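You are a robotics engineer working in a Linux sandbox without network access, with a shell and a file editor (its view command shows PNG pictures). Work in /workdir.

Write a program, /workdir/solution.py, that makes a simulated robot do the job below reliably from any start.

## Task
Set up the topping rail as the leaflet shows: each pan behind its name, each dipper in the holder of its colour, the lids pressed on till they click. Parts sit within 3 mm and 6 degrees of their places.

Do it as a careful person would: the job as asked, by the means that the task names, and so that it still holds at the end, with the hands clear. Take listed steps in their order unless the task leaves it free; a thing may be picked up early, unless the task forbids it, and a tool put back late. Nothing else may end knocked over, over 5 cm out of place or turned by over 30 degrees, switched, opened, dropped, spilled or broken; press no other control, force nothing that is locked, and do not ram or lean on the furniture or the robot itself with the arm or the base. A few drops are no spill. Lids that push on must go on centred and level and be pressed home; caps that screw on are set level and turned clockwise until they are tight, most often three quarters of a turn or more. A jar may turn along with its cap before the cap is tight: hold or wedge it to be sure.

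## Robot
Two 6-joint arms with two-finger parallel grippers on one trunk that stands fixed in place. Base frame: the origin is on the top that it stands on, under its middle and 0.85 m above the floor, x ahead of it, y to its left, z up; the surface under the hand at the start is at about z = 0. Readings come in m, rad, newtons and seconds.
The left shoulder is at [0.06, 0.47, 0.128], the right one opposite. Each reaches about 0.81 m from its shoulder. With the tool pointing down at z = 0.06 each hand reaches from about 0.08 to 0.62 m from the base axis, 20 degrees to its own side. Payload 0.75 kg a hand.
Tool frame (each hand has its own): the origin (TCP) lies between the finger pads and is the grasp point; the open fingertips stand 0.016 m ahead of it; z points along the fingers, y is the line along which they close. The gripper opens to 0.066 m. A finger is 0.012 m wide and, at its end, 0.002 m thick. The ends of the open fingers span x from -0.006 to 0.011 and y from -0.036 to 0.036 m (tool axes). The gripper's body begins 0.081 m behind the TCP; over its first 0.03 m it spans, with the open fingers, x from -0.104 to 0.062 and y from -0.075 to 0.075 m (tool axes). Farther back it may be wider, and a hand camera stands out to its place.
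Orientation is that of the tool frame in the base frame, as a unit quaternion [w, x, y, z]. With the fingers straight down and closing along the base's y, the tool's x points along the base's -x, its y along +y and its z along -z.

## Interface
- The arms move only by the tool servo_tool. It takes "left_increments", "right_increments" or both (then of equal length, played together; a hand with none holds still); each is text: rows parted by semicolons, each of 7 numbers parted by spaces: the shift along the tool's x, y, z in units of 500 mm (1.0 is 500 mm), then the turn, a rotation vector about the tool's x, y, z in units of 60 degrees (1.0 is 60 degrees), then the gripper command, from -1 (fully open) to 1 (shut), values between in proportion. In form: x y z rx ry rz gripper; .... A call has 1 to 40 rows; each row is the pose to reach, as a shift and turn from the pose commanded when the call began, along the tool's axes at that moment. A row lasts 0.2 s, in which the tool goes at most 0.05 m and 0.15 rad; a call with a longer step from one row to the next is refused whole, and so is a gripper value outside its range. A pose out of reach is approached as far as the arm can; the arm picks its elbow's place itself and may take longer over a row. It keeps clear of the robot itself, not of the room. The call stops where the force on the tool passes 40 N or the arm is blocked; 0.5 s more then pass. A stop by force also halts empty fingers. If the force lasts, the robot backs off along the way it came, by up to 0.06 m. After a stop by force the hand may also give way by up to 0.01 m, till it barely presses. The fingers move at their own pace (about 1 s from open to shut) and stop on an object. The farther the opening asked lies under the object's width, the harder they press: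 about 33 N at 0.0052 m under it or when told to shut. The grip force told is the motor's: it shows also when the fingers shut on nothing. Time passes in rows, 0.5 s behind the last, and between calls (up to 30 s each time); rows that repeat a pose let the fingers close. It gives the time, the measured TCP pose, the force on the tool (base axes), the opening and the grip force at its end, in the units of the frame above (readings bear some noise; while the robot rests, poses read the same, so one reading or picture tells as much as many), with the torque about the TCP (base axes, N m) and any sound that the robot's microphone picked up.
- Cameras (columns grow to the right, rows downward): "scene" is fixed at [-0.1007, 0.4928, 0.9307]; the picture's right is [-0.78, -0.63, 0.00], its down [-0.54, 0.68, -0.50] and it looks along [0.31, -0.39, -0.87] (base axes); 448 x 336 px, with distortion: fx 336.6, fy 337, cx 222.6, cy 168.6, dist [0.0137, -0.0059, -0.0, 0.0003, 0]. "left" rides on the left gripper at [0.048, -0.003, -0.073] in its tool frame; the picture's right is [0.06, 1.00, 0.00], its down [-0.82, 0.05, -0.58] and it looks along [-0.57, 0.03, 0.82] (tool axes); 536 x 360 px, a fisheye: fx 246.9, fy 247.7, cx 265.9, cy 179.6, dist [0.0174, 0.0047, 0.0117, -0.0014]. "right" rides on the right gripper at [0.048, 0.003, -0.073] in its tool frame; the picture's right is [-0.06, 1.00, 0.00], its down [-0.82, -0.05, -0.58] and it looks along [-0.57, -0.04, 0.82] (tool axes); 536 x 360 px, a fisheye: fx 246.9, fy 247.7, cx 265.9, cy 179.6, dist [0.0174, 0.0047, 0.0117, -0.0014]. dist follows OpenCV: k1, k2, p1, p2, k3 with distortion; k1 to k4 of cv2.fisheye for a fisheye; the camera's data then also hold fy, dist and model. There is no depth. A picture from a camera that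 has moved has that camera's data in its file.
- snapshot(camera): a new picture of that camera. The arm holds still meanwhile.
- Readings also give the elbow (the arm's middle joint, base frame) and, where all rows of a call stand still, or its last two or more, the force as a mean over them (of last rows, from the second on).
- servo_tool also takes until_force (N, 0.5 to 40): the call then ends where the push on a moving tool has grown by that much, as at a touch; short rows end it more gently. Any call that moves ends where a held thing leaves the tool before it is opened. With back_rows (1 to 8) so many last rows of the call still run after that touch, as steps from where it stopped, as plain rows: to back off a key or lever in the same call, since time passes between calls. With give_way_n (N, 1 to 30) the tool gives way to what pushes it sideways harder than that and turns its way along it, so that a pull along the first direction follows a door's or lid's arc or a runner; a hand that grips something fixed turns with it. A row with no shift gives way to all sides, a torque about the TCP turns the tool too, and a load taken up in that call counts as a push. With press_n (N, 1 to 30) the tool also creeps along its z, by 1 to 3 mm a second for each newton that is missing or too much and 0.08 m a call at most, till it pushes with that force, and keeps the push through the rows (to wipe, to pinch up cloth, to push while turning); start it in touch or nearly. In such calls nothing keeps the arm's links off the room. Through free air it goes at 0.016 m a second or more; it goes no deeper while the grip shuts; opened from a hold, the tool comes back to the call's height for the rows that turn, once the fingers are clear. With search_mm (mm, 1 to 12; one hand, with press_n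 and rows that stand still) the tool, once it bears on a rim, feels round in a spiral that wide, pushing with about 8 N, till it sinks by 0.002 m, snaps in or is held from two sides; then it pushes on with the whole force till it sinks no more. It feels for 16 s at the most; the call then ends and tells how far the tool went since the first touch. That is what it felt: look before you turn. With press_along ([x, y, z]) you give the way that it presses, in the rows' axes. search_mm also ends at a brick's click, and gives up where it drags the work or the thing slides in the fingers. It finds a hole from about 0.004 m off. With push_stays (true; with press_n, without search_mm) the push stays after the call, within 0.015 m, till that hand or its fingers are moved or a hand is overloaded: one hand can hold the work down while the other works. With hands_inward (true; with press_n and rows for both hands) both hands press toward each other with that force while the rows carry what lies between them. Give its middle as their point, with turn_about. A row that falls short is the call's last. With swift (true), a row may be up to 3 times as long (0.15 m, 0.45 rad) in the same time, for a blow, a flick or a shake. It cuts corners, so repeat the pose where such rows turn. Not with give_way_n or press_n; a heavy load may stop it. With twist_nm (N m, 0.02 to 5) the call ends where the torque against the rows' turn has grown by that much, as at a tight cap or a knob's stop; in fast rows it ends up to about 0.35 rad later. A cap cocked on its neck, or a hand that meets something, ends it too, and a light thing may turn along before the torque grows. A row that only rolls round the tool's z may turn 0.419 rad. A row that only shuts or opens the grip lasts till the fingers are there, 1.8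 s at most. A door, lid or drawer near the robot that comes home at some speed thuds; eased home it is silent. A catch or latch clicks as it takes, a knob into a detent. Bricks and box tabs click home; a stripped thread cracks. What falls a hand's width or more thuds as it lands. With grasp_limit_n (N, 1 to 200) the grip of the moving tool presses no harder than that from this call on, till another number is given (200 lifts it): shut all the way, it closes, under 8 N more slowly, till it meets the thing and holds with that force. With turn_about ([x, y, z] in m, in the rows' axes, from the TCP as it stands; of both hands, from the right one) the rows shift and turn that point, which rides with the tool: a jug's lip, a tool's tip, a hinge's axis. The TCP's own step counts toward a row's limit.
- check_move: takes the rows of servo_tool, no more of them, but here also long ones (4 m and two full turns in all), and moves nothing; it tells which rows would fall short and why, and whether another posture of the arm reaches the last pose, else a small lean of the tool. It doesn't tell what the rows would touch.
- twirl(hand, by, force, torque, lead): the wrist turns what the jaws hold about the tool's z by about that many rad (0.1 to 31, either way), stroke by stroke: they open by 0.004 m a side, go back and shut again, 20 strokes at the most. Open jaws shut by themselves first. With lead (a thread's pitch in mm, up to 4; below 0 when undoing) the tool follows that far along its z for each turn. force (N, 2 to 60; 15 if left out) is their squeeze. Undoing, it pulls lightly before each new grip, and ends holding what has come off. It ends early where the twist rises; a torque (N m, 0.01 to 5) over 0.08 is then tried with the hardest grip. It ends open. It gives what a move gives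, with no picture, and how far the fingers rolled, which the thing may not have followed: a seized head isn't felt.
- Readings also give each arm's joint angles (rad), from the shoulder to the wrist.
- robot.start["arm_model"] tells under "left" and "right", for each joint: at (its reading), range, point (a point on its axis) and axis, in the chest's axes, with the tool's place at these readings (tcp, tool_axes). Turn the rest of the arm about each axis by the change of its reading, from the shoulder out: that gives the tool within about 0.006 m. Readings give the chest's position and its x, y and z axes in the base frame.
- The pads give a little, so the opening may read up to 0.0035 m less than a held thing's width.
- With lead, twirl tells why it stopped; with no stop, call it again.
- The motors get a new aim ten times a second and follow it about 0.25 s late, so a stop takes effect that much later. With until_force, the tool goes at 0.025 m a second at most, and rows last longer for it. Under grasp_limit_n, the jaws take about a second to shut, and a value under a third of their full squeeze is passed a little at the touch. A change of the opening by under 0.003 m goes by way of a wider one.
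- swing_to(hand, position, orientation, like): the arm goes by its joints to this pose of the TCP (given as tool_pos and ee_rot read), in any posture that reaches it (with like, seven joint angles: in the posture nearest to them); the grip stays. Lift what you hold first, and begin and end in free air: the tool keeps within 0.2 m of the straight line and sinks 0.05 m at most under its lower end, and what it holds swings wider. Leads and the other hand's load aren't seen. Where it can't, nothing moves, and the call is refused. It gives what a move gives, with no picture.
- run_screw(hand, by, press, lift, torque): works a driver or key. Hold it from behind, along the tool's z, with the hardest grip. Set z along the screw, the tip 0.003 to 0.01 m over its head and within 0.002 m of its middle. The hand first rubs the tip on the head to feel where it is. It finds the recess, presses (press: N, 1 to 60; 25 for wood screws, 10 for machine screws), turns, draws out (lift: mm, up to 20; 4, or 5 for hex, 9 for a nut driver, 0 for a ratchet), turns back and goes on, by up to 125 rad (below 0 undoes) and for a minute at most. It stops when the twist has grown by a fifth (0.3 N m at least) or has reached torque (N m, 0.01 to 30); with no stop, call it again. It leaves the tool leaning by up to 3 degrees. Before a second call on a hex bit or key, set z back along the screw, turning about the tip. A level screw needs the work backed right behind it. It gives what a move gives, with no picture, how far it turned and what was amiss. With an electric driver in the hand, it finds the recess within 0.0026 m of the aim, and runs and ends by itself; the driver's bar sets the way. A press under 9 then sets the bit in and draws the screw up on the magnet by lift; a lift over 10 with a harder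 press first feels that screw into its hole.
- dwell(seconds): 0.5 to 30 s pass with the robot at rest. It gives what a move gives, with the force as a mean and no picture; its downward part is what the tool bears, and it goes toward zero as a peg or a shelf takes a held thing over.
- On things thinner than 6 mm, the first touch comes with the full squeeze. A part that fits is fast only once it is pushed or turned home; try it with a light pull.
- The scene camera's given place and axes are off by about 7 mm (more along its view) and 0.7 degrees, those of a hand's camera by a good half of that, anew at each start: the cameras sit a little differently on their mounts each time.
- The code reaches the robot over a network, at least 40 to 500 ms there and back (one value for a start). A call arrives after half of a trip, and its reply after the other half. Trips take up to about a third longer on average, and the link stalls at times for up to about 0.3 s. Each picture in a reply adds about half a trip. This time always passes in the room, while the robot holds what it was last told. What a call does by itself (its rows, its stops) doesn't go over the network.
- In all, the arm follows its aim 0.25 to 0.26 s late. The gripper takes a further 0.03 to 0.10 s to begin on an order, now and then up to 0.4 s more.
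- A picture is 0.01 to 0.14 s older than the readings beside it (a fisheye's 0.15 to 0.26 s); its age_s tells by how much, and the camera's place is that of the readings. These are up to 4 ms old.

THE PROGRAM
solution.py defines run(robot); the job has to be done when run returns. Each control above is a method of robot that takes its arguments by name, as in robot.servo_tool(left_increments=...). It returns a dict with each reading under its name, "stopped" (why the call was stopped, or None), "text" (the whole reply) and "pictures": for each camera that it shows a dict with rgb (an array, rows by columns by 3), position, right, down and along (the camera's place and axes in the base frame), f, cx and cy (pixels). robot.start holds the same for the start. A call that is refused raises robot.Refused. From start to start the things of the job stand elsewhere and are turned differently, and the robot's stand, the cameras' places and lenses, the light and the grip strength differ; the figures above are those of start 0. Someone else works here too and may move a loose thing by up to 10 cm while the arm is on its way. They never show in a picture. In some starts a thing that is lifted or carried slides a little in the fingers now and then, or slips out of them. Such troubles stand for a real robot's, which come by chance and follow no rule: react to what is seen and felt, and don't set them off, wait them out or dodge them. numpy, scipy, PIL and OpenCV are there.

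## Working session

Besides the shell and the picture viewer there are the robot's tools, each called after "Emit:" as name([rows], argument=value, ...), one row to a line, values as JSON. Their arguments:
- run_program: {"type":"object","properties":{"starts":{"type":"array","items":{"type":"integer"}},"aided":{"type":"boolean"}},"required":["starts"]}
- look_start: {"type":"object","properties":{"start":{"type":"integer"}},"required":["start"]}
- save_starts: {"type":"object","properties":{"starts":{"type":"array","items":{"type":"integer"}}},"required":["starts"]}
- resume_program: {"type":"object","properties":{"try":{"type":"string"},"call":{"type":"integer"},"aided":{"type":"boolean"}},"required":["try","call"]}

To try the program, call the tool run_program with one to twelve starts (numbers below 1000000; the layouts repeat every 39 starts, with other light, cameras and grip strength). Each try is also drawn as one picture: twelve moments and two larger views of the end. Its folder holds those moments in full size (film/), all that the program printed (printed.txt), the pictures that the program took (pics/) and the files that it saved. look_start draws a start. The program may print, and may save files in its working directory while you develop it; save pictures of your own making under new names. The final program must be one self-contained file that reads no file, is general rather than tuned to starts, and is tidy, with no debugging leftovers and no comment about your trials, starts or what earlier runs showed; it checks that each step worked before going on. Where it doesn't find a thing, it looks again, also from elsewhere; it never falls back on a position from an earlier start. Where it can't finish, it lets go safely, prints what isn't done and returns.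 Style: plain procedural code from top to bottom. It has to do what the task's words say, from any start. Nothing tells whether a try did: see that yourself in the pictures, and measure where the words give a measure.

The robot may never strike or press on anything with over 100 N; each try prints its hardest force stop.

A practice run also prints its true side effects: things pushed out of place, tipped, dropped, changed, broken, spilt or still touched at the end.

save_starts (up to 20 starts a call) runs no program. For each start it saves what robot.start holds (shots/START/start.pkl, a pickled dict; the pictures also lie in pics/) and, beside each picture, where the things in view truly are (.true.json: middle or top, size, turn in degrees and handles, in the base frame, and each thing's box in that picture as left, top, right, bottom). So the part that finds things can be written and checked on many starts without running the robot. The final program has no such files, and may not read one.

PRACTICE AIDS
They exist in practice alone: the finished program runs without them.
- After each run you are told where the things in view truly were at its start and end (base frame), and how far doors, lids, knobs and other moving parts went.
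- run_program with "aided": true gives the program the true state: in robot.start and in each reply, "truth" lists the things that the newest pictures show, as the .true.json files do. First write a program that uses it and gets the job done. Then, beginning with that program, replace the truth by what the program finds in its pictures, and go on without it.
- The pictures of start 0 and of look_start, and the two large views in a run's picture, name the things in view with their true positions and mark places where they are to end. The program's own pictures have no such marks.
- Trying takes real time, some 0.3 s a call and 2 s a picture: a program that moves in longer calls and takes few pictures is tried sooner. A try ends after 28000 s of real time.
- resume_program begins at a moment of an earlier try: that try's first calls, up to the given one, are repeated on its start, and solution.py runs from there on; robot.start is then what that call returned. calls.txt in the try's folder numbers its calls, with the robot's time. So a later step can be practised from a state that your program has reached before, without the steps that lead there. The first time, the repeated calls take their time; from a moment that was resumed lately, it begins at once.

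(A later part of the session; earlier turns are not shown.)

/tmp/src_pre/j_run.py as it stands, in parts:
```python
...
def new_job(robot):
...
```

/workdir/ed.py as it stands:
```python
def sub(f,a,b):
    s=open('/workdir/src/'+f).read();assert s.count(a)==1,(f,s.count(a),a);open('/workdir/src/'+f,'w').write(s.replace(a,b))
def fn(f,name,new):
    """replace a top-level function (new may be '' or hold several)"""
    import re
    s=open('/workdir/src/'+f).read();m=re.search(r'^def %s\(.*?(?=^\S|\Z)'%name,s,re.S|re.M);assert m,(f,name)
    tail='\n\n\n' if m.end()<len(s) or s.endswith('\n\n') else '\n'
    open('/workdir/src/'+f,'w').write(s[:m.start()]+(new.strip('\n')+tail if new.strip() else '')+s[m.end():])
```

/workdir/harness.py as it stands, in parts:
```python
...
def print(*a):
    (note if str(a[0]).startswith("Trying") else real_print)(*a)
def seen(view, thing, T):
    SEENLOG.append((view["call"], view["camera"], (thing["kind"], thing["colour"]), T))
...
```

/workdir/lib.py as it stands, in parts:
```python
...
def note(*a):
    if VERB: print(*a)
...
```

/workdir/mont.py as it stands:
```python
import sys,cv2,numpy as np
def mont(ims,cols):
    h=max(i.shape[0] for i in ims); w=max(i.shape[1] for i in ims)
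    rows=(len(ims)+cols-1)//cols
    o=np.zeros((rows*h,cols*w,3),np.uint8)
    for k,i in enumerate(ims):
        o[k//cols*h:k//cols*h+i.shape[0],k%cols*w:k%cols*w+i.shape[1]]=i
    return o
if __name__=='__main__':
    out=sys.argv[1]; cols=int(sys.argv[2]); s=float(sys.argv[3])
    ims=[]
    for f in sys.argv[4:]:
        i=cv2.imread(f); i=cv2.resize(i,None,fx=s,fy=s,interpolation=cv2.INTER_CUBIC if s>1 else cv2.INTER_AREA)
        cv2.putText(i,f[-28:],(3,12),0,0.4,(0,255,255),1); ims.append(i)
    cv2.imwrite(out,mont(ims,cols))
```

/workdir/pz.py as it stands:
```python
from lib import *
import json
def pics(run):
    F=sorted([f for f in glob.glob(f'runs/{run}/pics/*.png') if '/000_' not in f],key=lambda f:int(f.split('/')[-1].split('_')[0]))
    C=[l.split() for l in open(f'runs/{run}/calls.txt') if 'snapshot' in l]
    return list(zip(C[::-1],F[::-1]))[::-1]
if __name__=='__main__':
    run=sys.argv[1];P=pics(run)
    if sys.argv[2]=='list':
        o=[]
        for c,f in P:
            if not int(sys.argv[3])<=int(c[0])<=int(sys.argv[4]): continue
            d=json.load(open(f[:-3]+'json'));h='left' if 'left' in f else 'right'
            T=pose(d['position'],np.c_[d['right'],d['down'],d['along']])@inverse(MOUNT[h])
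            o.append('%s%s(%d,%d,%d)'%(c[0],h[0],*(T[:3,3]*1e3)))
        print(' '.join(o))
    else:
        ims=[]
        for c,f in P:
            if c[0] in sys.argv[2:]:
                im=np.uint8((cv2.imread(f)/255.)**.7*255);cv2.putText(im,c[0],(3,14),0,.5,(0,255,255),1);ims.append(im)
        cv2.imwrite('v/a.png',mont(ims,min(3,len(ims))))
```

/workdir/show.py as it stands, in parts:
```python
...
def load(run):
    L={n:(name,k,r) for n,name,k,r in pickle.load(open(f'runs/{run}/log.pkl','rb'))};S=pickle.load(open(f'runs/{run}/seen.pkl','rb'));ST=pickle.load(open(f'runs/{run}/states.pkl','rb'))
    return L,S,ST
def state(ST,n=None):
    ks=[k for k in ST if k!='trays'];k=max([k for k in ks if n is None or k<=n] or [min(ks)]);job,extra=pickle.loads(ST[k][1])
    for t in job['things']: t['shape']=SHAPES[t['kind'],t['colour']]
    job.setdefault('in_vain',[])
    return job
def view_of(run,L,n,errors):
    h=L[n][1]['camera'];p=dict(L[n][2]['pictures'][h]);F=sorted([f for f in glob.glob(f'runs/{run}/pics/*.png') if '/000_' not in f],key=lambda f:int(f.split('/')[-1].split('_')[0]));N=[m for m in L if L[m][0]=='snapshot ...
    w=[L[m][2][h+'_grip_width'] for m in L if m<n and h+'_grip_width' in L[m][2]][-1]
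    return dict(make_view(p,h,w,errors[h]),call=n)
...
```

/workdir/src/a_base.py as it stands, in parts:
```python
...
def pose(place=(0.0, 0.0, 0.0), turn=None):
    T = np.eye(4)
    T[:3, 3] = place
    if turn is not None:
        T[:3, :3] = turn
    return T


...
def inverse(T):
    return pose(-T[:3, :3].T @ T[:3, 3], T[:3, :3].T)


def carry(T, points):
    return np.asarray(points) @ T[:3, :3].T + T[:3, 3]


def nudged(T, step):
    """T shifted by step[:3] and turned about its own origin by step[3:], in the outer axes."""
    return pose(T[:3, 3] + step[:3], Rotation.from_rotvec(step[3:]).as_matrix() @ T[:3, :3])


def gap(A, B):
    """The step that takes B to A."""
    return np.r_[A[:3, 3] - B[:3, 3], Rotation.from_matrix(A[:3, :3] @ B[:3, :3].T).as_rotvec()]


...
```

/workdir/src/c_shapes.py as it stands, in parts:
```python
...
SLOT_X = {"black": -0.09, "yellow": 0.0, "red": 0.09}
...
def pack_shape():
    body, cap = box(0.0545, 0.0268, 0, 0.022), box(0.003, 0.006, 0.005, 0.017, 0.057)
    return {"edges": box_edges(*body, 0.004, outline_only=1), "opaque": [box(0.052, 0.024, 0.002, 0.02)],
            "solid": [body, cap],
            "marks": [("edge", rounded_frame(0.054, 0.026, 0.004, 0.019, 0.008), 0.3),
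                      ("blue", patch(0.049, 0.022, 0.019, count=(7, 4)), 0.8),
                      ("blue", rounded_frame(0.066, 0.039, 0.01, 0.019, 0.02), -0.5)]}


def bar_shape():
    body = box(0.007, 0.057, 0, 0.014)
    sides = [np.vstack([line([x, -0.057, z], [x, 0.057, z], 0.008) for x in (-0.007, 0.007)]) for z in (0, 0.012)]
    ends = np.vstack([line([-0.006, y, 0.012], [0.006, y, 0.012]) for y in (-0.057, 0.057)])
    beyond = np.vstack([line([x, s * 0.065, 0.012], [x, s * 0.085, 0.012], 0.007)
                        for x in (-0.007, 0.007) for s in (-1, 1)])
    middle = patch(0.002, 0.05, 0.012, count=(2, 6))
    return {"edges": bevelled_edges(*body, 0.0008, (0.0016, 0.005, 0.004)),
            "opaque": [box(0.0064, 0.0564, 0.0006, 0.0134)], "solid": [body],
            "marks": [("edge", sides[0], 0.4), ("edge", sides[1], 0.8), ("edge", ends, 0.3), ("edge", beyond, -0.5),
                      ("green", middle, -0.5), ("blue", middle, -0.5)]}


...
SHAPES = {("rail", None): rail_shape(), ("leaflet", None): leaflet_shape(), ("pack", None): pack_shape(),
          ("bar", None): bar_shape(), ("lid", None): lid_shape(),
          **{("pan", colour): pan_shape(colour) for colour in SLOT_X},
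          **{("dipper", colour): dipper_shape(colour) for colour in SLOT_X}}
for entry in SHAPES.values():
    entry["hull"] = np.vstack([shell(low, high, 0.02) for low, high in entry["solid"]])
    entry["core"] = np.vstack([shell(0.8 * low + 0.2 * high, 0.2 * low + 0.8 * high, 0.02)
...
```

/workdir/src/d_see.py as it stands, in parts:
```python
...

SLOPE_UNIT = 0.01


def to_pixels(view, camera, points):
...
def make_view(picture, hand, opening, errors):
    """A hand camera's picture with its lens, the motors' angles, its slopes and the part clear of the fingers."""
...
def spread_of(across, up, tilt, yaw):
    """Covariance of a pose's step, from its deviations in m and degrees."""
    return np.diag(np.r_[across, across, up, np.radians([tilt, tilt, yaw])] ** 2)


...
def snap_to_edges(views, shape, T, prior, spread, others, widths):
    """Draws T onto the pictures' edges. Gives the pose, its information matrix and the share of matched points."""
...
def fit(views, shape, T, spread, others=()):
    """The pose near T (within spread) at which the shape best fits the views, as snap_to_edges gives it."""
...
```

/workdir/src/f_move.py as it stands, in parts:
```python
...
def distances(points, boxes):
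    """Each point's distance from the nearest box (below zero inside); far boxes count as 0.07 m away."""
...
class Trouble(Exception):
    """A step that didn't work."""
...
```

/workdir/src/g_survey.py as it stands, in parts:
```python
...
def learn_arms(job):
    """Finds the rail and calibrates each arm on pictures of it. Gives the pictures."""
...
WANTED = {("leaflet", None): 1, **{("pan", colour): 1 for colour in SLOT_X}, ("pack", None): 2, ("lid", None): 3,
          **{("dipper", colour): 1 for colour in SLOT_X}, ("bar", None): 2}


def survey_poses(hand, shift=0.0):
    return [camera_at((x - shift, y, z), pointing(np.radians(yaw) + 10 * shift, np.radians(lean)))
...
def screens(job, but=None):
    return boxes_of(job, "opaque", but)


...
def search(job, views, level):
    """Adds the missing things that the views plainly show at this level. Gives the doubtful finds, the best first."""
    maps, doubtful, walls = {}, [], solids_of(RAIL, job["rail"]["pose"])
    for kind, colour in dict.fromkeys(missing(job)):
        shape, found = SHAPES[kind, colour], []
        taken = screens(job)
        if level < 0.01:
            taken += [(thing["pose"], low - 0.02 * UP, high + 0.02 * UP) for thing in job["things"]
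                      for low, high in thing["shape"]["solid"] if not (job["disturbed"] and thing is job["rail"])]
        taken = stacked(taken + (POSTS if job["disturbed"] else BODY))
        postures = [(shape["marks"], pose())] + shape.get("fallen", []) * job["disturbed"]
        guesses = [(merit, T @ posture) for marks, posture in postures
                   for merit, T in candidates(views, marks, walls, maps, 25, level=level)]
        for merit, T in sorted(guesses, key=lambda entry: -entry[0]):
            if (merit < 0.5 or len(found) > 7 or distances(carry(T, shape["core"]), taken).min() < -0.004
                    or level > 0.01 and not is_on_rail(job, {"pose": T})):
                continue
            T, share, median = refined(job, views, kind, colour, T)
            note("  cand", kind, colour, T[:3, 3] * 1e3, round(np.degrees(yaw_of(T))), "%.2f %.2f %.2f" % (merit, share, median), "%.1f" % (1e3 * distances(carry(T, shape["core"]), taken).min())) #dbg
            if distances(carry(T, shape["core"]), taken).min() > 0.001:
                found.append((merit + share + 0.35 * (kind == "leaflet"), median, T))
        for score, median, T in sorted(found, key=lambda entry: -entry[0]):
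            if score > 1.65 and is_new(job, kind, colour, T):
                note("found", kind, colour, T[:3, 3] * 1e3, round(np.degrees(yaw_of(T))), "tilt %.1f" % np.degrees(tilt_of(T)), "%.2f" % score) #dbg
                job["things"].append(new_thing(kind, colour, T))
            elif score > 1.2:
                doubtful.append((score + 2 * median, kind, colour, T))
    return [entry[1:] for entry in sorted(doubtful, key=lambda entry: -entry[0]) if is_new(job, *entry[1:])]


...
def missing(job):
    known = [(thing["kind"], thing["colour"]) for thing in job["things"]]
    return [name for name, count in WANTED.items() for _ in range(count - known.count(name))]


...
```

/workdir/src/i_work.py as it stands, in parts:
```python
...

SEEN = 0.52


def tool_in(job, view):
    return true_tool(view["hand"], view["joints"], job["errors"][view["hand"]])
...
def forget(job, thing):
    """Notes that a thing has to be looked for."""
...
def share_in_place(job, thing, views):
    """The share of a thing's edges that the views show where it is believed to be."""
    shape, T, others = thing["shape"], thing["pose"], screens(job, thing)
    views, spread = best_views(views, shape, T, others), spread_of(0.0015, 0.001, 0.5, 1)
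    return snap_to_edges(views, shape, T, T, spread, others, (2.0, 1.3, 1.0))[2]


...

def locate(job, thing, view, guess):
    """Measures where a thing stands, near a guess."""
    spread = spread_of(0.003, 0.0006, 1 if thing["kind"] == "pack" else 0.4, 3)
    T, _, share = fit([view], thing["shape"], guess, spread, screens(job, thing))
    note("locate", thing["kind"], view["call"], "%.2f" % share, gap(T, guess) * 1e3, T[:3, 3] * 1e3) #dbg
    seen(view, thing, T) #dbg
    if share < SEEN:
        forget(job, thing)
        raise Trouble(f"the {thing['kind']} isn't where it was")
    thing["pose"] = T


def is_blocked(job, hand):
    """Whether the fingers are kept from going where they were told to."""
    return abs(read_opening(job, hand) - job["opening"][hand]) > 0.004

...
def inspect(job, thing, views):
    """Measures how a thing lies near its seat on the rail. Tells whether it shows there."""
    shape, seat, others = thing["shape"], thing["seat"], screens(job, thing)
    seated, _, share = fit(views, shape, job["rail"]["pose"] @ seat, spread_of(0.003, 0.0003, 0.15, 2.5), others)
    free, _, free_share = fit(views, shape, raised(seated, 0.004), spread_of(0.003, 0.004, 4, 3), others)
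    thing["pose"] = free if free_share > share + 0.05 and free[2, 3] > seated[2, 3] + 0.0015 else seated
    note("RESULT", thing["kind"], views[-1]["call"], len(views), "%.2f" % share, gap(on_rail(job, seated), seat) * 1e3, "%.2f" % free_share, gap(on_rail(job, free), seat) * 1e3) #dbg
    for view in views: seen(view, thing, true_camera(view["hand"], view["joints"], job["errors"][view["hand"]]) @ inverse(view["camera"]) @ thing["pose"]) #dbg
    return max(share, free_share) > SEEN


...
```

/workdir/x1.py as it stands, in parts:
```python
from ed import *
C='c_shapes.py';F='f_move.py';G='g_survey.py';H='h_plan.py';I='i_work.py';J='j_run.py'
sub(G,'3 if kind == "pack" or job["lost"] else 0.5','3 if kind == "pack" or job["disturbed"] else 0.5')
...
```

View /workdir/v/a.png

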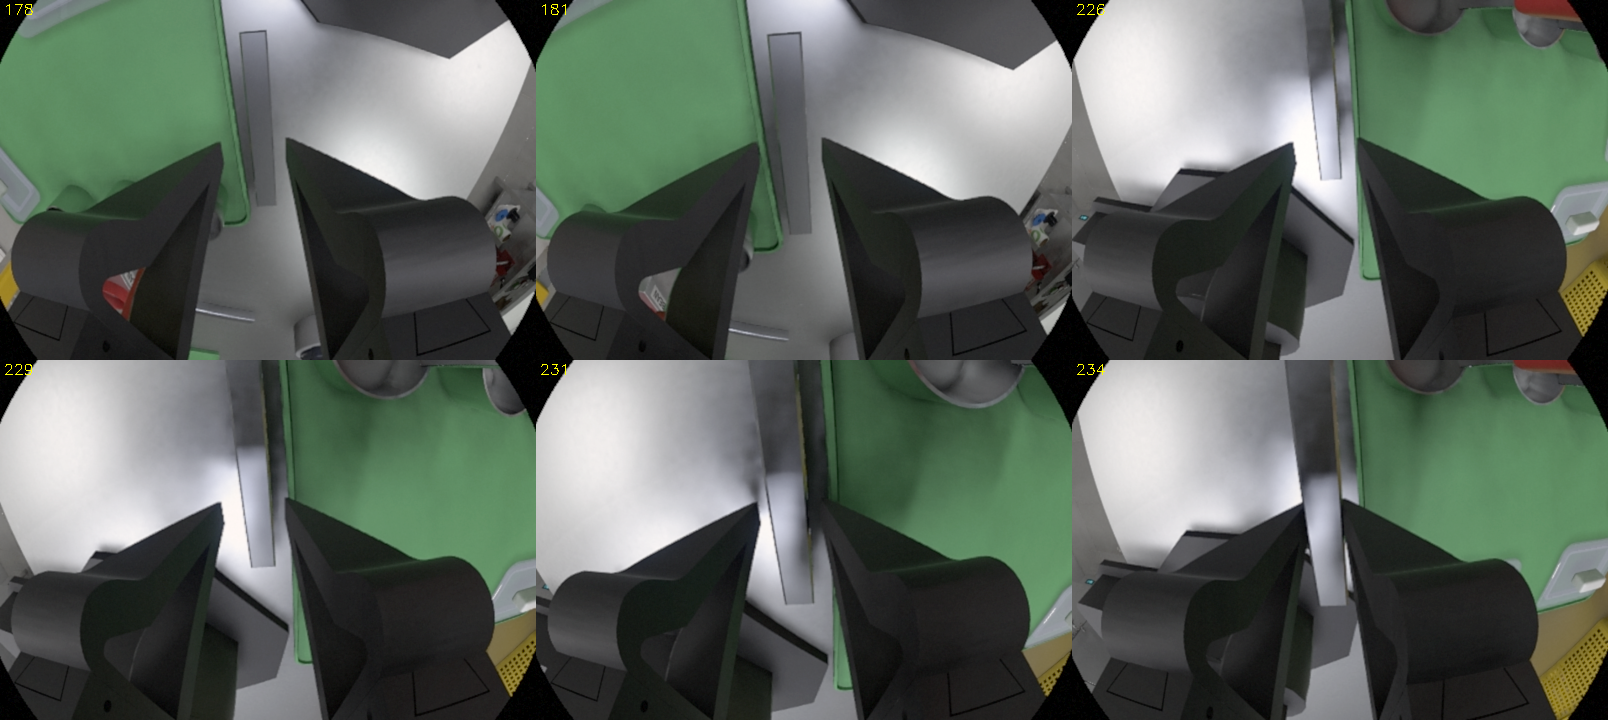

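```bash
cd /workdir; export OMP_NUM_THREADS=1 OPENBLAS_NUM_THREADS=1; python3 pz.py 024_start164 list 80 290; echo; python3 pz.py 024_start165 list 80 640 | cut -c1-2600
```

```text
81l(86,235,243) 83l(152,67,242) 85l(322,75,215) 92r(150,91,90) 97r(152,80,64) 100r(151,84,66) 103r(151,81,64) 105r(151,80,36) 114l(165,129,204) 116l(146,190,191) 118l(243,163,269) 120l(148,109,259) 125r(164,51,270) 127r(142,59,200) 129r(150,46,248) 132r(149,62,202) 136r(295,-105,268) 138r(424,-140,226) 140r(507,-317,249) 142r(434,-560,242) 144r(304,-525,241) 146r(295,-304,241) 148r(97,-261,240) 150r(110,-90,238) 152r(314,-100,213) 155l(298,112,267) 157l(416,148,225) 159l(384,305,258) 161l(274,403,258) 163l(175,246,244) 165l(87,235,242) 167l(151,69,242) 169l(322,74,216) 173r(251,-94,266) 175r(388,-123,225) 177r(465,-300,249) 179r(389,-549,242) 181r(265,-515,239) 183r(247,-298,240) 185r(50,-270,239) 187r(70,-100,239) 189r(265,-105,213) 193l(255,120,266) 195l(364,162,226) 197l(343,317,259) 199l(232,413,261) 201l(138,250,245) 203l(54,230,243) 205l(293,73,215) 209r(323,-114,269) 211r(447,-154,227) 213r(462,-568,240) 215r(332,-531,243) 217r(328,-312,243) 219r(132,-257,239) 221r(144,-85,240) 223r(356,-98,215) 226l(413,299,259) 228l(302,395,258) 230l(200,247,243) 232l(112,240,241) 234l(181,71,237) 236l(344,80,213) 243r(227,92,82) 246r(227,93,64) 248r(227,93,36) 251r(226,93,93) 253r(320,-196,162) 258r(315,-196,67) 262r(314,-196,138) 264r(348,-156,167) 266r(298,-163,167) 268r(292,-156,167) 272r(147,127,91) 277r(149,128,64) 279r(149,129,36) 282r(148,128,91) 284r(334,-72,158) 288r(330,-70,67) 290r(331,-71,66)

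80l(86,223,238) 82l(148,54,240) 84l(319,64,213) 88r(264,-300,182) 90r(215,-338,206) 92r(321,-358,205) 94r(228,-336,164) 98r(451,-77,185) 100r(420,-127,182) 102r(454,-130,171) 104r(484,-166,196) 109r(175,-87,80) 114r(173,-86,56) 116r(173,-86,28) 119r(174,-85,83) 121r(379,-159,161) 125r(375,-157,66) 127r(375,-158,67) 129r(374,-158,66) 132r(373,-161,136) 135r(359,-146,165) 138r(385,-207,166) 140r(380,-204,172) 145r(157,18,81) 149r(154,17,55) 151r(153,18,27) 160l(163,68,198) 162l(153,77,231) 164l(125,108,192) 166l(134,41,257) 173r(154,17,86) 177r(156,16,55) 179r(155,17,28) 182r(157,17,83) 185r(380,-34,162) 189r(377,-33,67) 191r(378,-32,66) 194r(377,-33,132) 197r(355,-85,170) 199r(365,-93,168) 202r(333,-53,162) 206r(507,-152,73) 210r(507,-151,51) 212r(507,-149,22) 215r(507,-151,75) 217r(365,-166,125) 224r(365,-168,112) 227r(366,-167,111) 231r(364,-171,143) 233r(337,-169,191) 235r(377,-197,183) 238r(366,-177,201) 243r(264,-415,77) 248r(267,-417,57) 250r(267,-416,27) 253r(267,-418,82) 256r(369,-76,128) 262r(370,-78,110) 264r(372,-78,96) 267r(368,-81,141) 270r(370,-76,193) 273r(336,-79,203) 276r(391,-89,216) 283l(417,165,116) 287l(416,163,91) 289l(416,163,64) 292l(414,162,119) 294l(369,-34,163) 298l(371,-33,105) 302l(372,-32,145) 304l(327,-23,177) 306l(349,-5,160) 309l(353,-7,183) 314l(238,269,111) 319l(235,269,88) 321l(235,268,59) 324l(234,268,116) 326l(133,0,103) 339r(134,1,113) 342r(135,0,85) 344r(135,0,56) 347r(135,0,113) 350r(379,-124,161) 354r(378,-123,101) 358r(377,-125,140) 360r(386,-118,173) 363r(370,-153,177) 365r(355,-78,193) 372l(404,295,115) 376l(402,295,89) 378l(403,295,60) 381l(404,294,117) 384l(133,0,104) 396r(133,1,112) 398r(138,1,86) 400r(136,1,56) 403r(137,0,114) 406r(377,-214,160) 412r(375,-213,99) 417r(378,-214,102) 420r(377,-213,101) 424r(374,-214,140) 426r(394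,-199,166) 428r(375,-221,175) 430r(386,-226,162) 436r(434,-500,80) 440r(435,-501,60) 442r(434,-500,32) 445r(434,-500,87) 448r(379,-124,157) 452r(380,-123,121) 457r(379,-125,159) 459r(412,-146,199) 461r(399,-142,218) 464r(360,-163,210) 469r(417,-382,84) 473r(418,-379,60) 475r(418,-379,32) 478r(418,-379,87) 481r(372,-213,155) 487r(372,-213,121) 492r(370,-213,160) 495r(372,-167,215) 497r(380,-217,226) 499r(387,-257,222) 504r(268,-541,83) 508r(270,-541,62) 510r(270,-540,33) 513r(269,-541,88) 516r(376,-39,166) 521r(378,-39,123) 526r(379,-39,122) 532r(378,-41,161) 534r(336,-40,225) 536r(355,-73,208) 539r(352,-77,242) 544r(340,-341,164) 547r(342,-341,140) 549r(342,-340,114) 552r(340,-342,169) 554r(294,-122,163) 558r(307,-122,145) 562r(308,-123,182) 564r(300,-110,167) 567r(273,-154,174) 570r(
```

```bash
cd /workdir; export OMP_NUM_THREADS=1 OPENBLAS_NUM_THREADS=1; sed -n 103,114p runs/024_start164/calls.txt | tr '\n' ';'; python3 pz.py 024_start164 92 97 103 105 114 116 127 277 279
```

```text
103 240.0 s snapshot;104 242.5 s servo_tool;105 242.6 s snapshot;106 244.5 s servo_tool;107 246.3 s servo_tool;108 247.3 s servo_tool;109 251.7 s servo_tool;110 256.3 s servo_tool;111 259.3 s servo_tool;112 263.9 s servo_tool;113 267.1 s servo_tool;114 267.2 s snapshot;
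```

View /workdir/v/a.png

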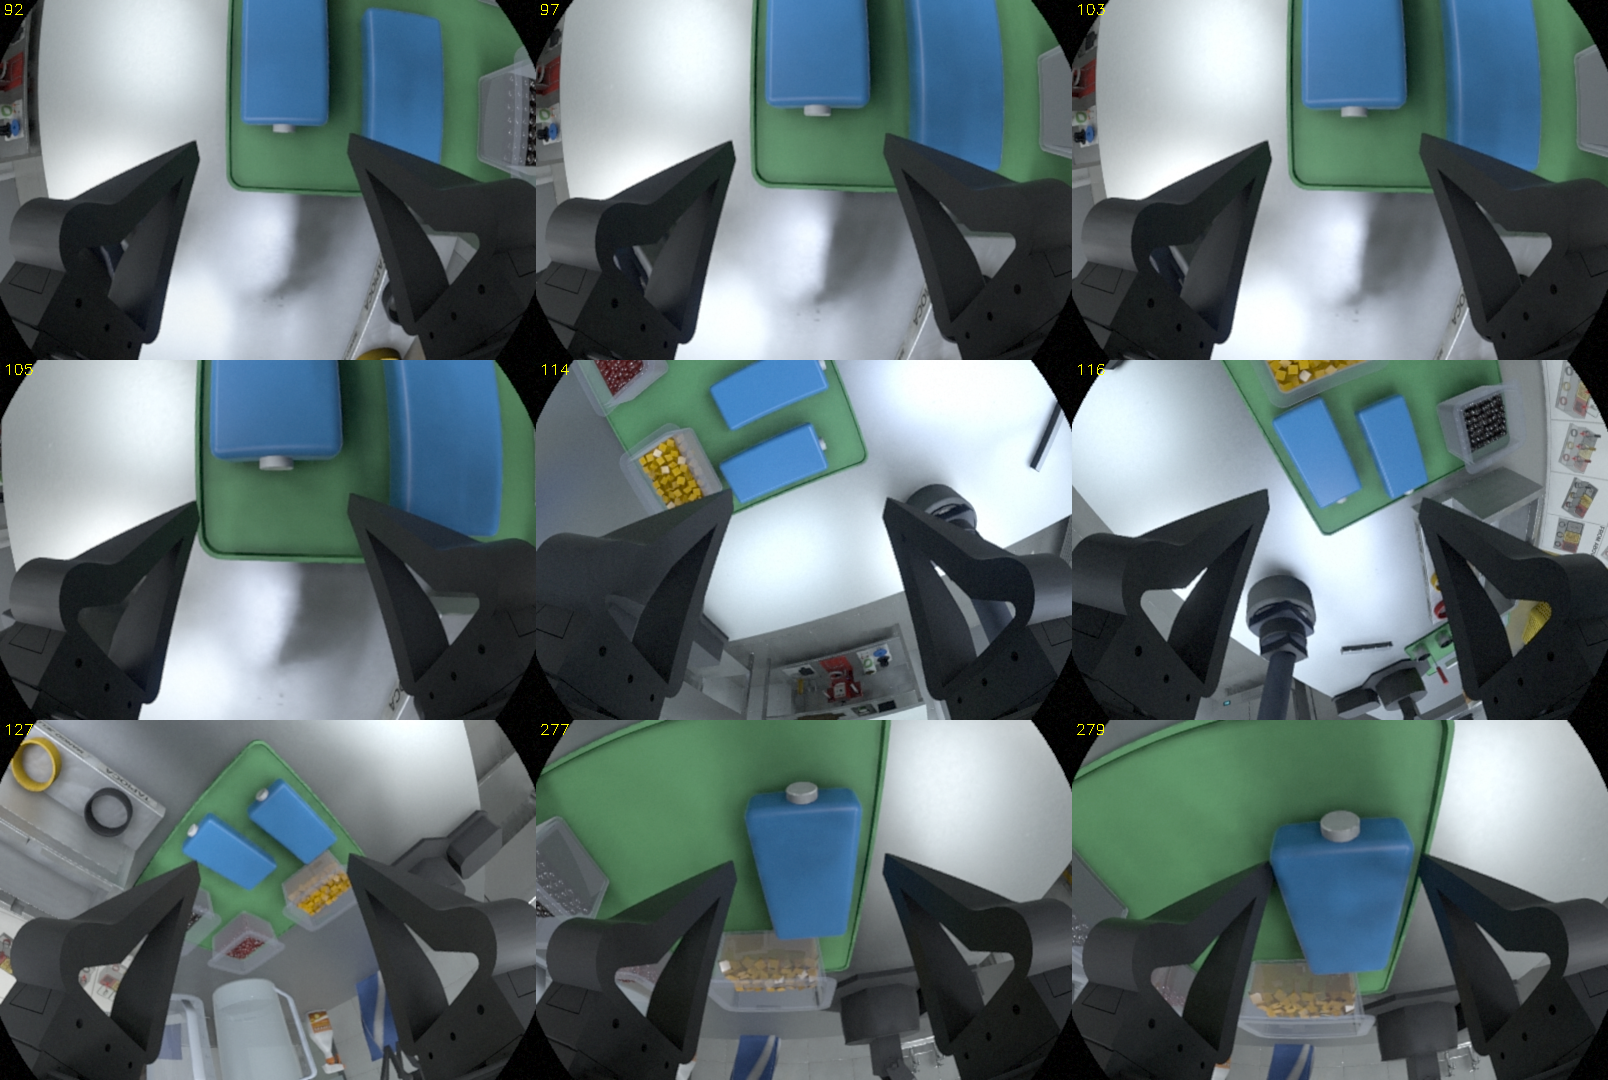

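```bash
cd /workdir; export OMP_NUM_THREADS=1 OPENBLAS_NUM_THREADS=1; cat > replay.py <<'E'
# offline replay of a run without logs (final builds): calibration + survey from the saved pictures
from pz import *
import lib
def picture(f):
    d=json.load(open(f[:-3]+'json'));d['rgb']=cv2.imread(f)[...,::-1].copy();return d
def vw(job,c,f,opening=.066):
    h='left' if 'left' in f else 'right';return dict(make_view(picture(f),h,opening,job['errors'][h]),call=int(c[0]))
def calibrated(run):
    P=pics(run);job=new_job(type('R',(),{'start':{}}));it=[0]
    def tour(job,hand,poses):
        for _ in range(5):
            c,f=P[it[0]]
            if hand not in f: return
            it[0]+=1;yield vw(job,c,f)
    old=lib.tour,lib.start_afresh,lib.viewpoints,lib.VERB;lib.tour=tour;lib.start_afresh=lib.viewpoints=lambda *a:None;lib.VERB=False
    V=learn_arms(job);lib.tour,lib.start_afresh,lib.viewpoints,lib.VERB=old
    return job,V,P,it[0]
E
cat > x7.py <<'E'
from replay import *
job,V,P,k=calibrated('024_start164');print(k,P[k][0])
V+=[vw(job,c,f) for c,f in P[k:] if int(c[0])<90]
lib.VERB=False;print(search(job,V,.003),missing(job));lib.VERB=True
for t in job['things']: print(t['kind'],t['colour'],t['pose'][:3,3]*1e3)
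lost=[t for t in job['things'] if t['kind']=='pack' and t['pose'][0,3]<.2][0];forget(job,lost);job['disturbed']=True;job['in_vain'].append(lost)
for hi in (121,133,170):
    W=[vw(job,c,f) for c,f in P if 110<int(c[0])<hi];print(hi,len(W));D=search(job,W,.003);print([(d[0],d[2][:3,3]) for d in D],missing(job))
print([(t['kind'],round(share_in_place(job,t,W),2)) for t in job['things']])
E
python3 x7.py
```

```text
20 ['52', '119.8', 's', 'snapshot']
[] []
rail None [ 303.44 -115.38    0.  ]
leaflet None [522.86 -45.83   4.56]
pan black [348.3  115.76   6.19]
pan yellow [198.65 262.33   6.22]
pan red [353.42 246.1    5.58]
pack None [154.62 131.3    5.16]
pack None [234.15 127.42   6.24]
lid None [ 374.01 -503.39    6.49]
lid None [ 217.31 -522.98    7.6 ]
lid None [ 364.95 -381.89    6.5 ]
dipper black [ 213.6  -339.83    5.96]
dipper yellow [ 275.71 -334.67    6.1 ]
dipper red [ 151.72 -344.37    5.67]
bar None [ 288.24 -451.35    5.52]
bar None [  55.12 -228.21   -0.49]
FORGET pack None [154.62 131.3    5.16]
121 4
  cand pack None [155.77 161.27   6.05] 88 1.03 0.76 0.74 0.9
  cand pack None [150.32 120.71   3.27] 83 0.65 0.52 0.51 35.4
[] [('pack', None)]
133 8
  cand pack None [155.64 161.25   5.86] 88 1.03 0.84 0.85 1.0
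  cand pack None [154.27 129.54   5.21] 88 0.64 0.49 0.48 32.7
[] [('pack', None)]
170 25
  cand pack None [155.18 161.21   6.52] 88 1.03 0.84 0.85 1.0
  cand pack None [154.05 130.41   5.92] 87 0.64 0.51 0.50 31.6
[] [('pack', None)]
[('rail', np.float64(0.86)), ('leaflet', np.float64(0.95)), ('pan', np.float64(0.83)), ('pan', np.float64(0.8)), ('pan', np.float64(0.81)), ('pack', np.float64(0.78)), ('lid', np.float64(0.87)), ('lid', np.float64(0.84)), ('lid', np.float64(0.87)), ('dipper', np.float64(0.83)), ('dipper', np.float64(0.84)), ('dipper', np.float64(0.87)), ('bar', np.float64(0.87)), ('bar', np.float64(0.85))]
```

```bash
cd /workdir; cat runs/022_*/notes.txt runs/023_*/notes.txt v/*start*.txt | grep "  cand" | awk '{n=NF; if ($(n)<1.05 && $(n-3)+$(n-2)>1.42 && $(n) ~ /\.[0-9]$/) print}' | cut -c1-100 | sort -u | head -40; cat runs/023_*/notes.txt | grep -c "  cand"
```

```text
  cand bar None [ 542.9  -219.77   -5.41] 178 0.71 0.73 0.72 -7.3
  cand bar None [ 568.01 -257.15   -2.72] 2 0.68 0.77 0.76 -4.5
  cand bar None [ 577.8 -123.4   -1.6] 1 0.75 0.73 0.72 -4.2
  cand bar None [ 583.7  -148.35   -2.02] 4 0.72 0.73 0.70 -4.3
  cand bar None [123.2 -18.2  -8. ] 167 0.81 0.69 0.60 -11.0
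  cand bar None [134.   73.8  -6.5] 61 0.79 0.71 0.70 -11.3
  cand bar None [141.32  80.26   6.61] 40 0.76 0.69 0.60 -14.3
  cand bar None [146.68  64.8    2.47] 33 0.81 0.76 0.74 -12.0
  cand bar None [149.5  72.   -3. ] 33 0.83 0.60 0.59 -11.7
  cand bar None [151.8  62.6  -2. ] 60 0.66 0.84 0.76 -10.9
  cand bar None [162.3   2.6  -7.8] 41 0.76 0.70 0.65 -11.2
  cand bar None [163.59 119.66   1.86] 21 0.81 0.62 0.66 -6.5
  cand bar None [318.2  73.8  68.3] 95 0.77 0.68 0.35 -2.2
  cand bar None [367.8  26.1  75.7] 5 0.68 0.75 0.68 -4.7
  cand bar None [369.1  25.9  71. ] 5 0.71 0.76 0.42 -3.5
  cand bar None [554.2   89.05  -6.06] 179 0.75 0.68 0.71 -8.8
  cand bar None [568.7 217.6  -3.3] -178 0.72 0.71 0.72 -5.1
  cand bar None [570.63 -49.25  -2.38] 176 0.69 0.77 0.75 -3.9
  cand bar None [574.96 -54.38  -2.68] 1 0.75 0.69 0.67 -4.7
  cand bar None [578.8 -89.2  -3.8] 1 0.75 0.68 0.69 -5.4
  cand bar None [579.5 -88.4  -2.7] 2 0.72 0.73 0.74 -4.7
  cand bar None [580.6 -96.6  -3.1] -1 0.73 0.74 0.74 -4.7
  cand bar None [581.92 212.16  -2.51] 179 0.70 0.73 0.71 -3.6
  cand dipper red [ 185.45 -325.15    3.54] 55 0.88 0.60 0.58 -2.1
  cand dipper red [ 185.52 -302.92    5.36] 132 0.83 0.63 0.62 -3.1
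  cand dipper red [ 211.81 -166.17    5.56] 147 0.85 0.58 0.61 0.4
  cand dipper red [ 213.4 -273.1    6.8] 74 0.80 0.65 0.63 -4.9
  cand dipper red [ 229.12 -374.85    1.73] 59 0.81 0.63 0.57 -2.0
  cand dipper red [ 231.4  -336.75    6.39] 128 0.83 0.61 0.59 -5.8
  cand dipper red [ 232.23 -136.35    6.16] 130 0.83 0.61 0.60 -2.6
  cand dipper red [ 244.95 -261.9     6.24] 74 0.80 0.68 0.67 -4.7
  cand dipper red [ 249.9 -270.2    6.7] 61 0.83 0.62 0.61 -3.4
  cand dipper red [ 252.78 -174.91    6.51] 137 0.82 0.62 0.62 -2.9
  cand dipper red [ 254.5  -149.13    5.25] 133 0.82 0.66 0.63 -3.9
  cand dipper red [ 254.66 -148.34    5.1 ] 137 0.82 0.65 0.63 -3.8
  cand dipper red [ 256.76 -167.99    6.08] 71 0.80 0.65 0.64 -4.7
  cand dipper red [ 262.7 -251.7    6.2] 76 0.79 0.69 0.68 -4.5
  cand dipper red [ 263.93 -278.03    5.7 ] 59 0.83 0.62 0.62 -4.0
  cand dipper red [ 265.8 -165.9    4.2] 139 0.82 0.67 0.64 -3.3
  cand dipper red [ 266.57 -285.72    5.33] 52 0.84 0.61 0.60 -2.2
1199
```

```bash
cd /workdir; export OMP_NUM_THREADS=1 OPENBLAS_NUM_THREADS=1; python3 - <<'E'
from ed import *
sub('c_shapes.py','''                               for low, high in entry["solid"]])''','''                               for low, high in entry["solid"] if max(high - low) > 0.02])''')
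sub('g_survey.py','''            if distances(carry(T, shape["core"]), taken).min() > 0.001:''','''            if distances(carry(T, shape["core"]), taken).min() > (-0.004 if merit + share > PLAIN else 0.001):''')
sub('g_survey.py','if score > 1.65 and is_new','if score > PLAIN and is_new')
sub('g_survey.py','''**{("dipper", colour): 1 for colour in SLOT_X}, ("bar", None): 2}
''','''**{("dipper", colour): 1 for colour in SLOT_X}, ("bar", None): 2}
# The score of a find that needs no closer look, and the share of matched edges at which a thing counts as seen.
PLAIN, SEEN = 1.65, 0.52
''')
sub('i_work.py','''SEEN = 0.52


''','')
fn('i_work.py','locate','''
def locate(job, thing, view, guess):
    """Measures where a thing stands, near a guess. One that was shifted lengthwise fits better farther off."""
    shape, others = thing["shape"], screens(job, thing)
    spread = spread_of(0.003, 0.0006, 1 if thing["kind"] == "pack" else 0.4, 3)
    length = np.r_[guess[:3, np.ptp(shape["hull"], axis=0)[:2].argmax()], 0, 0, 0]
    T, _, share = fit([view], shape, guess, spread, others)
    far, _, far_share = fit([view], shape, T, spread + 0.03 ** 2 * np.outer(length, length), others)
    note("locate", thing["kind"], view["call"], "%.2f" % share, gap(T, guess) * 1e3, T[:3, 3] * 1e3, "far %.2f %.1f" % (far_share, gap(far, T) @ length * 1e3)) #dbg
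    seen(view, thing, T) #dbg
    if share < SEEN or far_share > share + 0.08 and abs(gap(far, T) @ length) > 0.005:
        forget(job, thing)
        raise Trouble(f"the {thing['kind']} isn't where it was")
    thing["pose"] = T
''')
E
cat > x8.py <<'E'
# locate: false alarms of the lengthwise test, and detection of simulated lengthwise shifts
from show import *
import lib,re
R=[]
for run in sys.argv[2:]:
    run=run.split('/')[-1];L,S,ST=load(run)
    for l in open(f'runs/{run}/notes.txt'):
        m=re.match(r'locate (\w+) (\d+) ([\d.]+)',l)
        if not m or float(m[3])<.52: continue
        kind,n=m[1],int(m[2])
        if kind not in ('pack','bar') and n%4: continue
        job=state(ST,n);v=view_of(run,L,n,job['errors']);key,T=[(k,T) for c,_,k,T in S if c==n and k[0]==kind][0]
        th=min((t for t in job['things'] if (t['kind'],t['colour'])==key),key=lambda t:np.linalg.norm((t['pose']-T)[:3,3]))
        shape,others=th['shape'],screens(job,th);spread=spread_of(.003,.0006,1 if kind=='pack' else .4,3)
        length=np.r_[T[:3,np.ptp(shape['hull'],axis=0)[:2].argmax()],0,0,0]
        for d in [0]+([np.random.choice([-1,1])*np.random.uniform(.012,.06)] if kind in ('pack','bar') else []):
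            A,_,s=fit([v],shape,nudged(T,d*length),spread,others);B,_,s2=fit([v],shape,A,spread+.03**2*np.outer(length,length),others)
            R.append((run,n,kind,d,s,s2,gap(A,T)@length,gap(B,A)@length))
pickle.dump(R,open(sys.argv[1],'wb'))
E
(python3 x8.py v/l0.pkl runs/023_start14* & python3 x8.py v/l1.pkl runs/023_start15*; wait)
python3 - <<'E'
import pickle,numpy as np
R=pickle.load(open('v/l0.pkl','rb'))+pickle.load(open('v/l1.pkl','rb'))
for k in ('pack','bar','pan','lid','dipper'):
    a=np.array([r[3:] for r in R if r[2]==k and r[3]==0]);far=abs(a[:,4])>.005
    print(k,len(a),'true: far',far.sum(),'gain',np.sort((a[:,2]-a[:,1])[far])[::-1][:6].round(2))
    a=np.array([r[3:] for r in R if r[2]==k and r[3]!=0 and abs(r[6])>.004])
    if len(a):
        ok=a[a[:,1]>=.52];print('   shifted',len(a),'pass SEEN',len(ok),[(t,int(((ok[:,2]-ok[:,1]>t)&(abs(ok[:,4])>.005)).sum())) for t in (.02,.03,.04,.06,.08)])
E
```

```text
pack 73 true: far 0 gain []
   shifted 72 pass SEEN 50 [(0.02, 50), (0.03, 50), (0.04, 50), (0.06, 50), (0.08, 49)]
bar 73 true: far 0 gain []
   shifted 72 pass SEEN 66 [(0.02, 61), (0.03, 61), (0.04, 60), (0.06, 57), (0.08, 54)]
pan 34 true: far 0 gain []
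lid 39 true: far 0 gain []
dipper 25 true: far 0 gain []
```

```bash
cd /workdir; export OMP_NUM_THREADS=1 OPENBLAS_NUM_THREADS=1; cat >> src/d_see.py <<'E'


def fit_lengthwise(views, shape, T, spread, others):
    """The best pose and its share, also farther along the shape's length, as its sides match all along that way."""
    length = np.r_[T[:3, np.ptp(shape["hull"], axis=0)[:2].argmax()], 0, 0, 0]
    near, _, share = fit(views, shape, T, spread, others)
    far, _, far_share = fit(views, shape, near, spread + 0.025 ** 2 * np.outer(length, length), others)
    note("FAR", "%.2f %.2f %.1f" % (share, far_share, gap(far, near) @ length * 1e3)) if abs(gap(far, near) @ length) > 0.005 else None #dbg
    return (far, far_share) if far_share > share + 0.03 and abs(gap(far, near) @ length) > 0.005 else (near, share)
E
python3 - <<'E'
from ed import *
s=open('src/d_see.py').read().replace('\n\n\n\n','\n\n\n');open('src/d_see.py','w').write(s)
fn('i_work.py','locate','''
def locate(job, thing, view, guess):
    """Measures where a thing stands, near a guess."""
    spread = spread_of(0.003, 0.0006, 1 if thing["kind"] == "pack" else 0.4, 3)
    T, share = fit_lengthwise([view], thing["shape"], guess, spread, screens(job, thing))
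    note("locate", thing["kind"], view["call"], "%.2f" % share, gap(T, guess) * 1e3, T[:3, 3] * 1e3) #dbg
    seen(view, thing, T) #dbg
    if share < SEEN or np.linalg.norm(gap(T, guess)[:3]) > 0.014:
        forget(job, thing)
        raise Trouble(f"the {thing['kind']} isn't where it was")
    thing["pose"] = T
''')
sub('i_work.py','''    seated, _, share = fit(views, shape, job["rail"]["pose"] @ seat, spread_of(0.003, 0.0003, 0.15, 2.5), others)''','''    seated, share = fit_lengthwise(views, shape, job["rail"]["pose"] @ seat, spread_of(0.003, 0.0003, 0.15, 2.5), others)''')
E
cat > x9.py <<'E'
# inspect: false alarms of the lengthwise fit, and detection of simulated shifts
from show import *
import lib,re,itertools
R=[]
for run in sys.argv[2:]:
    run=run.split('/')[-1];L,S,ST=load(run);used=0
    for l in open(f'runs/{run}/notes.txt'):
        m=re.match(r'RESULT (\w+) (\d+) (\d+) ([\d.]+)',l)
        if not m: continue
        kind,n,c=m[1],int(m[2]),int(m[3])
        i=[k for k in range(used,len(S)) if S[k][0]==n and S[k][2][0]==kind][0];used=i+1;E=S[i-c+1:i+1]
        if kind not in ('pack','bar') and i%2: continue
        job=state(ST,n+40);V=[view_of(run,L,e[0],job['errors']) for e in E];T=E[-1][1]@inverse(V[-1]['camera'])@E[-1][3]
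        V=[dict(v,camera=e[1]) for v,e in zip(V,E)]
        th=min((t for t in job['things'] if t['kind']==kind),key=lambda t:np.linalg.norm((t['pose']-T)[:3,3]))
        shape,others=SHAPES[E[-1][2]],screens(job,th);spread=spread_of(0.003, 0.0003, 0.15, 2.5)
        length=np.r_[T[:3,np.ptp(shape['hull'],axis=0)[:2].argmax()],0,0,0]
        for d in [0]+([np.random.choice([-1,1])*np.random.uniform(.005,.04)] if kind in ('pack',) else []):
            A,_,s=fit(V,shape,nudged(T,d*length),spread,others);B,_,s2=fit(V,shape,A,spread+.025**2*np.outer(length,length),others)
            R.append((run,n,kind,d,s,s2,gap(A,T)@length,gap(B,A)@length))
pickle.dump(R,open(sys.argv[1],'wb'))
E
(python3 x9.py v/l0.pkl runs/023_start14* & python3 x9.py v/l1.pkl runs/023_start15* runs/021_start13[0-4]; wait)
python3 - <<'E'
import pickle,numpy as np
R=pickle.load(open('v/l0.pkl','rb'))+pickle.load(open('v/l1.pkl','rb'))
for k in ('pack','bar','pan','lid','dipper'):
    a=np.array([r[3:] for r in R if r[2]==k and r[3]==0]);far=abs(a[:,4])>.005
    print(k,len(a),'true: far',far.sum(),'gain',np.sort((a[:,2]-a[:,1])[far])[::-1][:6].round(2),(a[far,4]*1e3).round())
    a=np.array([r[3:] for r in R if r[2]==k and r[3]!=0 and abs(r[6])>.003])
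    if len(a):
        ok=a[a[:,1]>=.52];print('   shifted',len(a),'pass SEEN',len(ok),[(t,int(((ok[:,2]-ok[:,1]>t)&(abs(ok[:,4])>.005)).sum())) for t in (.02,.03,.04,.06,.08)]);print((ok[:,[0,3,4]]*1e3).round().astype(int).tolist())
E
```

```text
pack 52 true: far 0 gain [] []
   shifted 40 pass SEEN 40 [(0.02, 34), (0.03, 34), (0.04, 34), (0.06, 33), (0.08, 32)]
[[-35, -29, 29], [-36, -35, 35], [29, 26, -26], [-14, -13, 4], [-21, -19, 19], [34, 32, -32], [22, 22, -22], [-35, -32, 25], [39, 38, -38], [-28, -26, 27], [-27, -26, 15], [-36, -31, 31], [-23, -26, 26], [26, 28, -28], [24, 23, -23], [11, 11, 0], [-11, -11, 11], [24, 26, -26], [9, 14, 0], [34, 31, -31], [38, 39, 68], [-22, -18, 18], [25, 24, -24], [15, 15, 0], [-34, -34, 34], [27, 25, -26], [-23, -21, 21], [19, 18, -18], [24, 11, -11], [-34, -34, 34], [-32, -23, 23], [37, 33, -33], [-15, -9, 9], [-18, -16, 0], [-17, -7, 7], [11, 14, 0], [-25, -18, 18], [22, 24, -24], [-34, -31, 31], [28, 19, -19]]
bar 47 true: far 0 gain [] []
pan 28 true: far 2 gain [0.02 0.01] [7. 6.]
lid 15 true: far 0 gain [] []
dipper 33 true: far 0 gain [] []
```

```bash
cd /workdir; export OMP_NUM_THREADS=1 OPENBLAS_NUM_THREADS=1; python3 - <<'E'
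from ed import *
fn('d_see.py','fit_lengthwise','''
def fit_lengthwise(views, shape, T, spread, others):
    """The best pose and its share. A long shape is tried farther along too, as its sides match all along that way."""
    near, _, share = fit(views, shape, T, spread, others)
    tries = [(share + 0.03, near, share)]
    for shift in np.arange(-0.06, 0.061, 0.004) if "length" in shape else ():
        start = near @ pose(shift * shape["length"])
        far, _, far_share = snap_to_edges(views, shape, start, start, spread, others, (3.0, 2.0, 1.3, 1.0))
        if np.linalg.norm(gap(far, near)[:3]) > 0.005:
            tries.append((far_share - 0.5 * abs(shift), far, far_share))
    FAR.append(sorted((round(t[0] - share, 3), round(1e3 * np.linalg.norm(gap(t[1], near)[:3]))) for t in tries[1:])[-1:]) #dbg
    return max(tries, key=lambda entry: entry[0])[1:]
''')
sub('d_see.py','SLOPE_UNIT = 0.01\n','SLOPE_UNIT = 0.01\nFAR = [] #dbg\n')
sub('c_shapes.py','''            "solid": [body, cap],''','''            "solid": [body, cap], "length": np.array([1, 0, 0]),''')
sub('c_shapes.py','''0.0006, 0.0134)], "solid": [body],''','''0.0006, 0.0134)], "solid": [body], "length": np.array([0, 1, 0]),''')
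import re
for f in ('x8.py','x9.py'):
    s=open(f).read()
    s=re.sub(r"            A,_,s=fit\((\S+?),shape.*\n.*\n",r"            A,s=fit_lengthwise(\1,shape,nudged(T,d*length),spread,others);R.append((run,n,kind,d,s,gap(A,T)@length,*(FAR[-1] or [(0,0)])[0]))\n",s)
    s=re.sub(r"if kind not in \('pack','bar'\) and \S+: continue","if kind not in ('pack','bar'): continue",s);open(f,'w').write(s)
E
time (python3 x8.py v/l0.pkl runs/023_* & python3 x9.py v/l1.pkl runs/023_* runs/021_start13[0-4]; wait)
python3 - <<'E'
import pickle,numpy as np
for f in '01':
  R=pickle.load(open(f'v/l{f}.pkl','rb'))
  for k in ('pack','bar'):
    a=np.array([r[3:] for r in R if r[2]==k and r[3]==0])
    print(f,k,len(a),'true: best far gains',a[np.argsort(-a[:,3])[:6],3:].tolist())
    a=np.array([r[3:] for r in R if r[2]==k and r[3]!=0])
    if len(a):
        bad=(abs(a[:,2])>.003)&(a[:,1]>.52);print('   shifted',len(a),'wrongly accepted',(a[bad][:,[0,2,3]]*1e3).round().astype(int).tolist())
E
```

```text
0 pack 73 true: best far gains [[-0.025, 8.0], [-0.028, 5.0], [-0.044, 9.0], [-0.053, 5.0], [-0.082, 9.0], [-0.082, 6.0]]
   shifted 73 wrongly accepted [[13, 8, 17]]
0 bar 73 true: best far gains [[0.026, 7.0], [-0.014, 6.0], [-0.042, 7.0], [-0.044, 9.0], [-0.051, 19.0], [-0.053, 21.0]]
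   shifted 73 wrongly accepted [[40, -4, 226], [39, 38, 10]]
1 pack 52 true: best far gains [[-0.04, 12.0], [-0.045, 14.0], [-0.064, 32.0], [-0.074, 14.0], [-0.075, 13.0], [-0.078, 8.0]]
   shifted 52 wrongly accepted [[-24, -16, 25]]
1 bar 47 true: best far gains [[0.002, 5.0], [-0.056, 5.0], [-0.057, 5.0], [-0.057, 5.0], [-0.061, 6.0], [-0.062, 9.0]]
real	4m2.484s
user	6m34.546s
sys	0m1.309s
```

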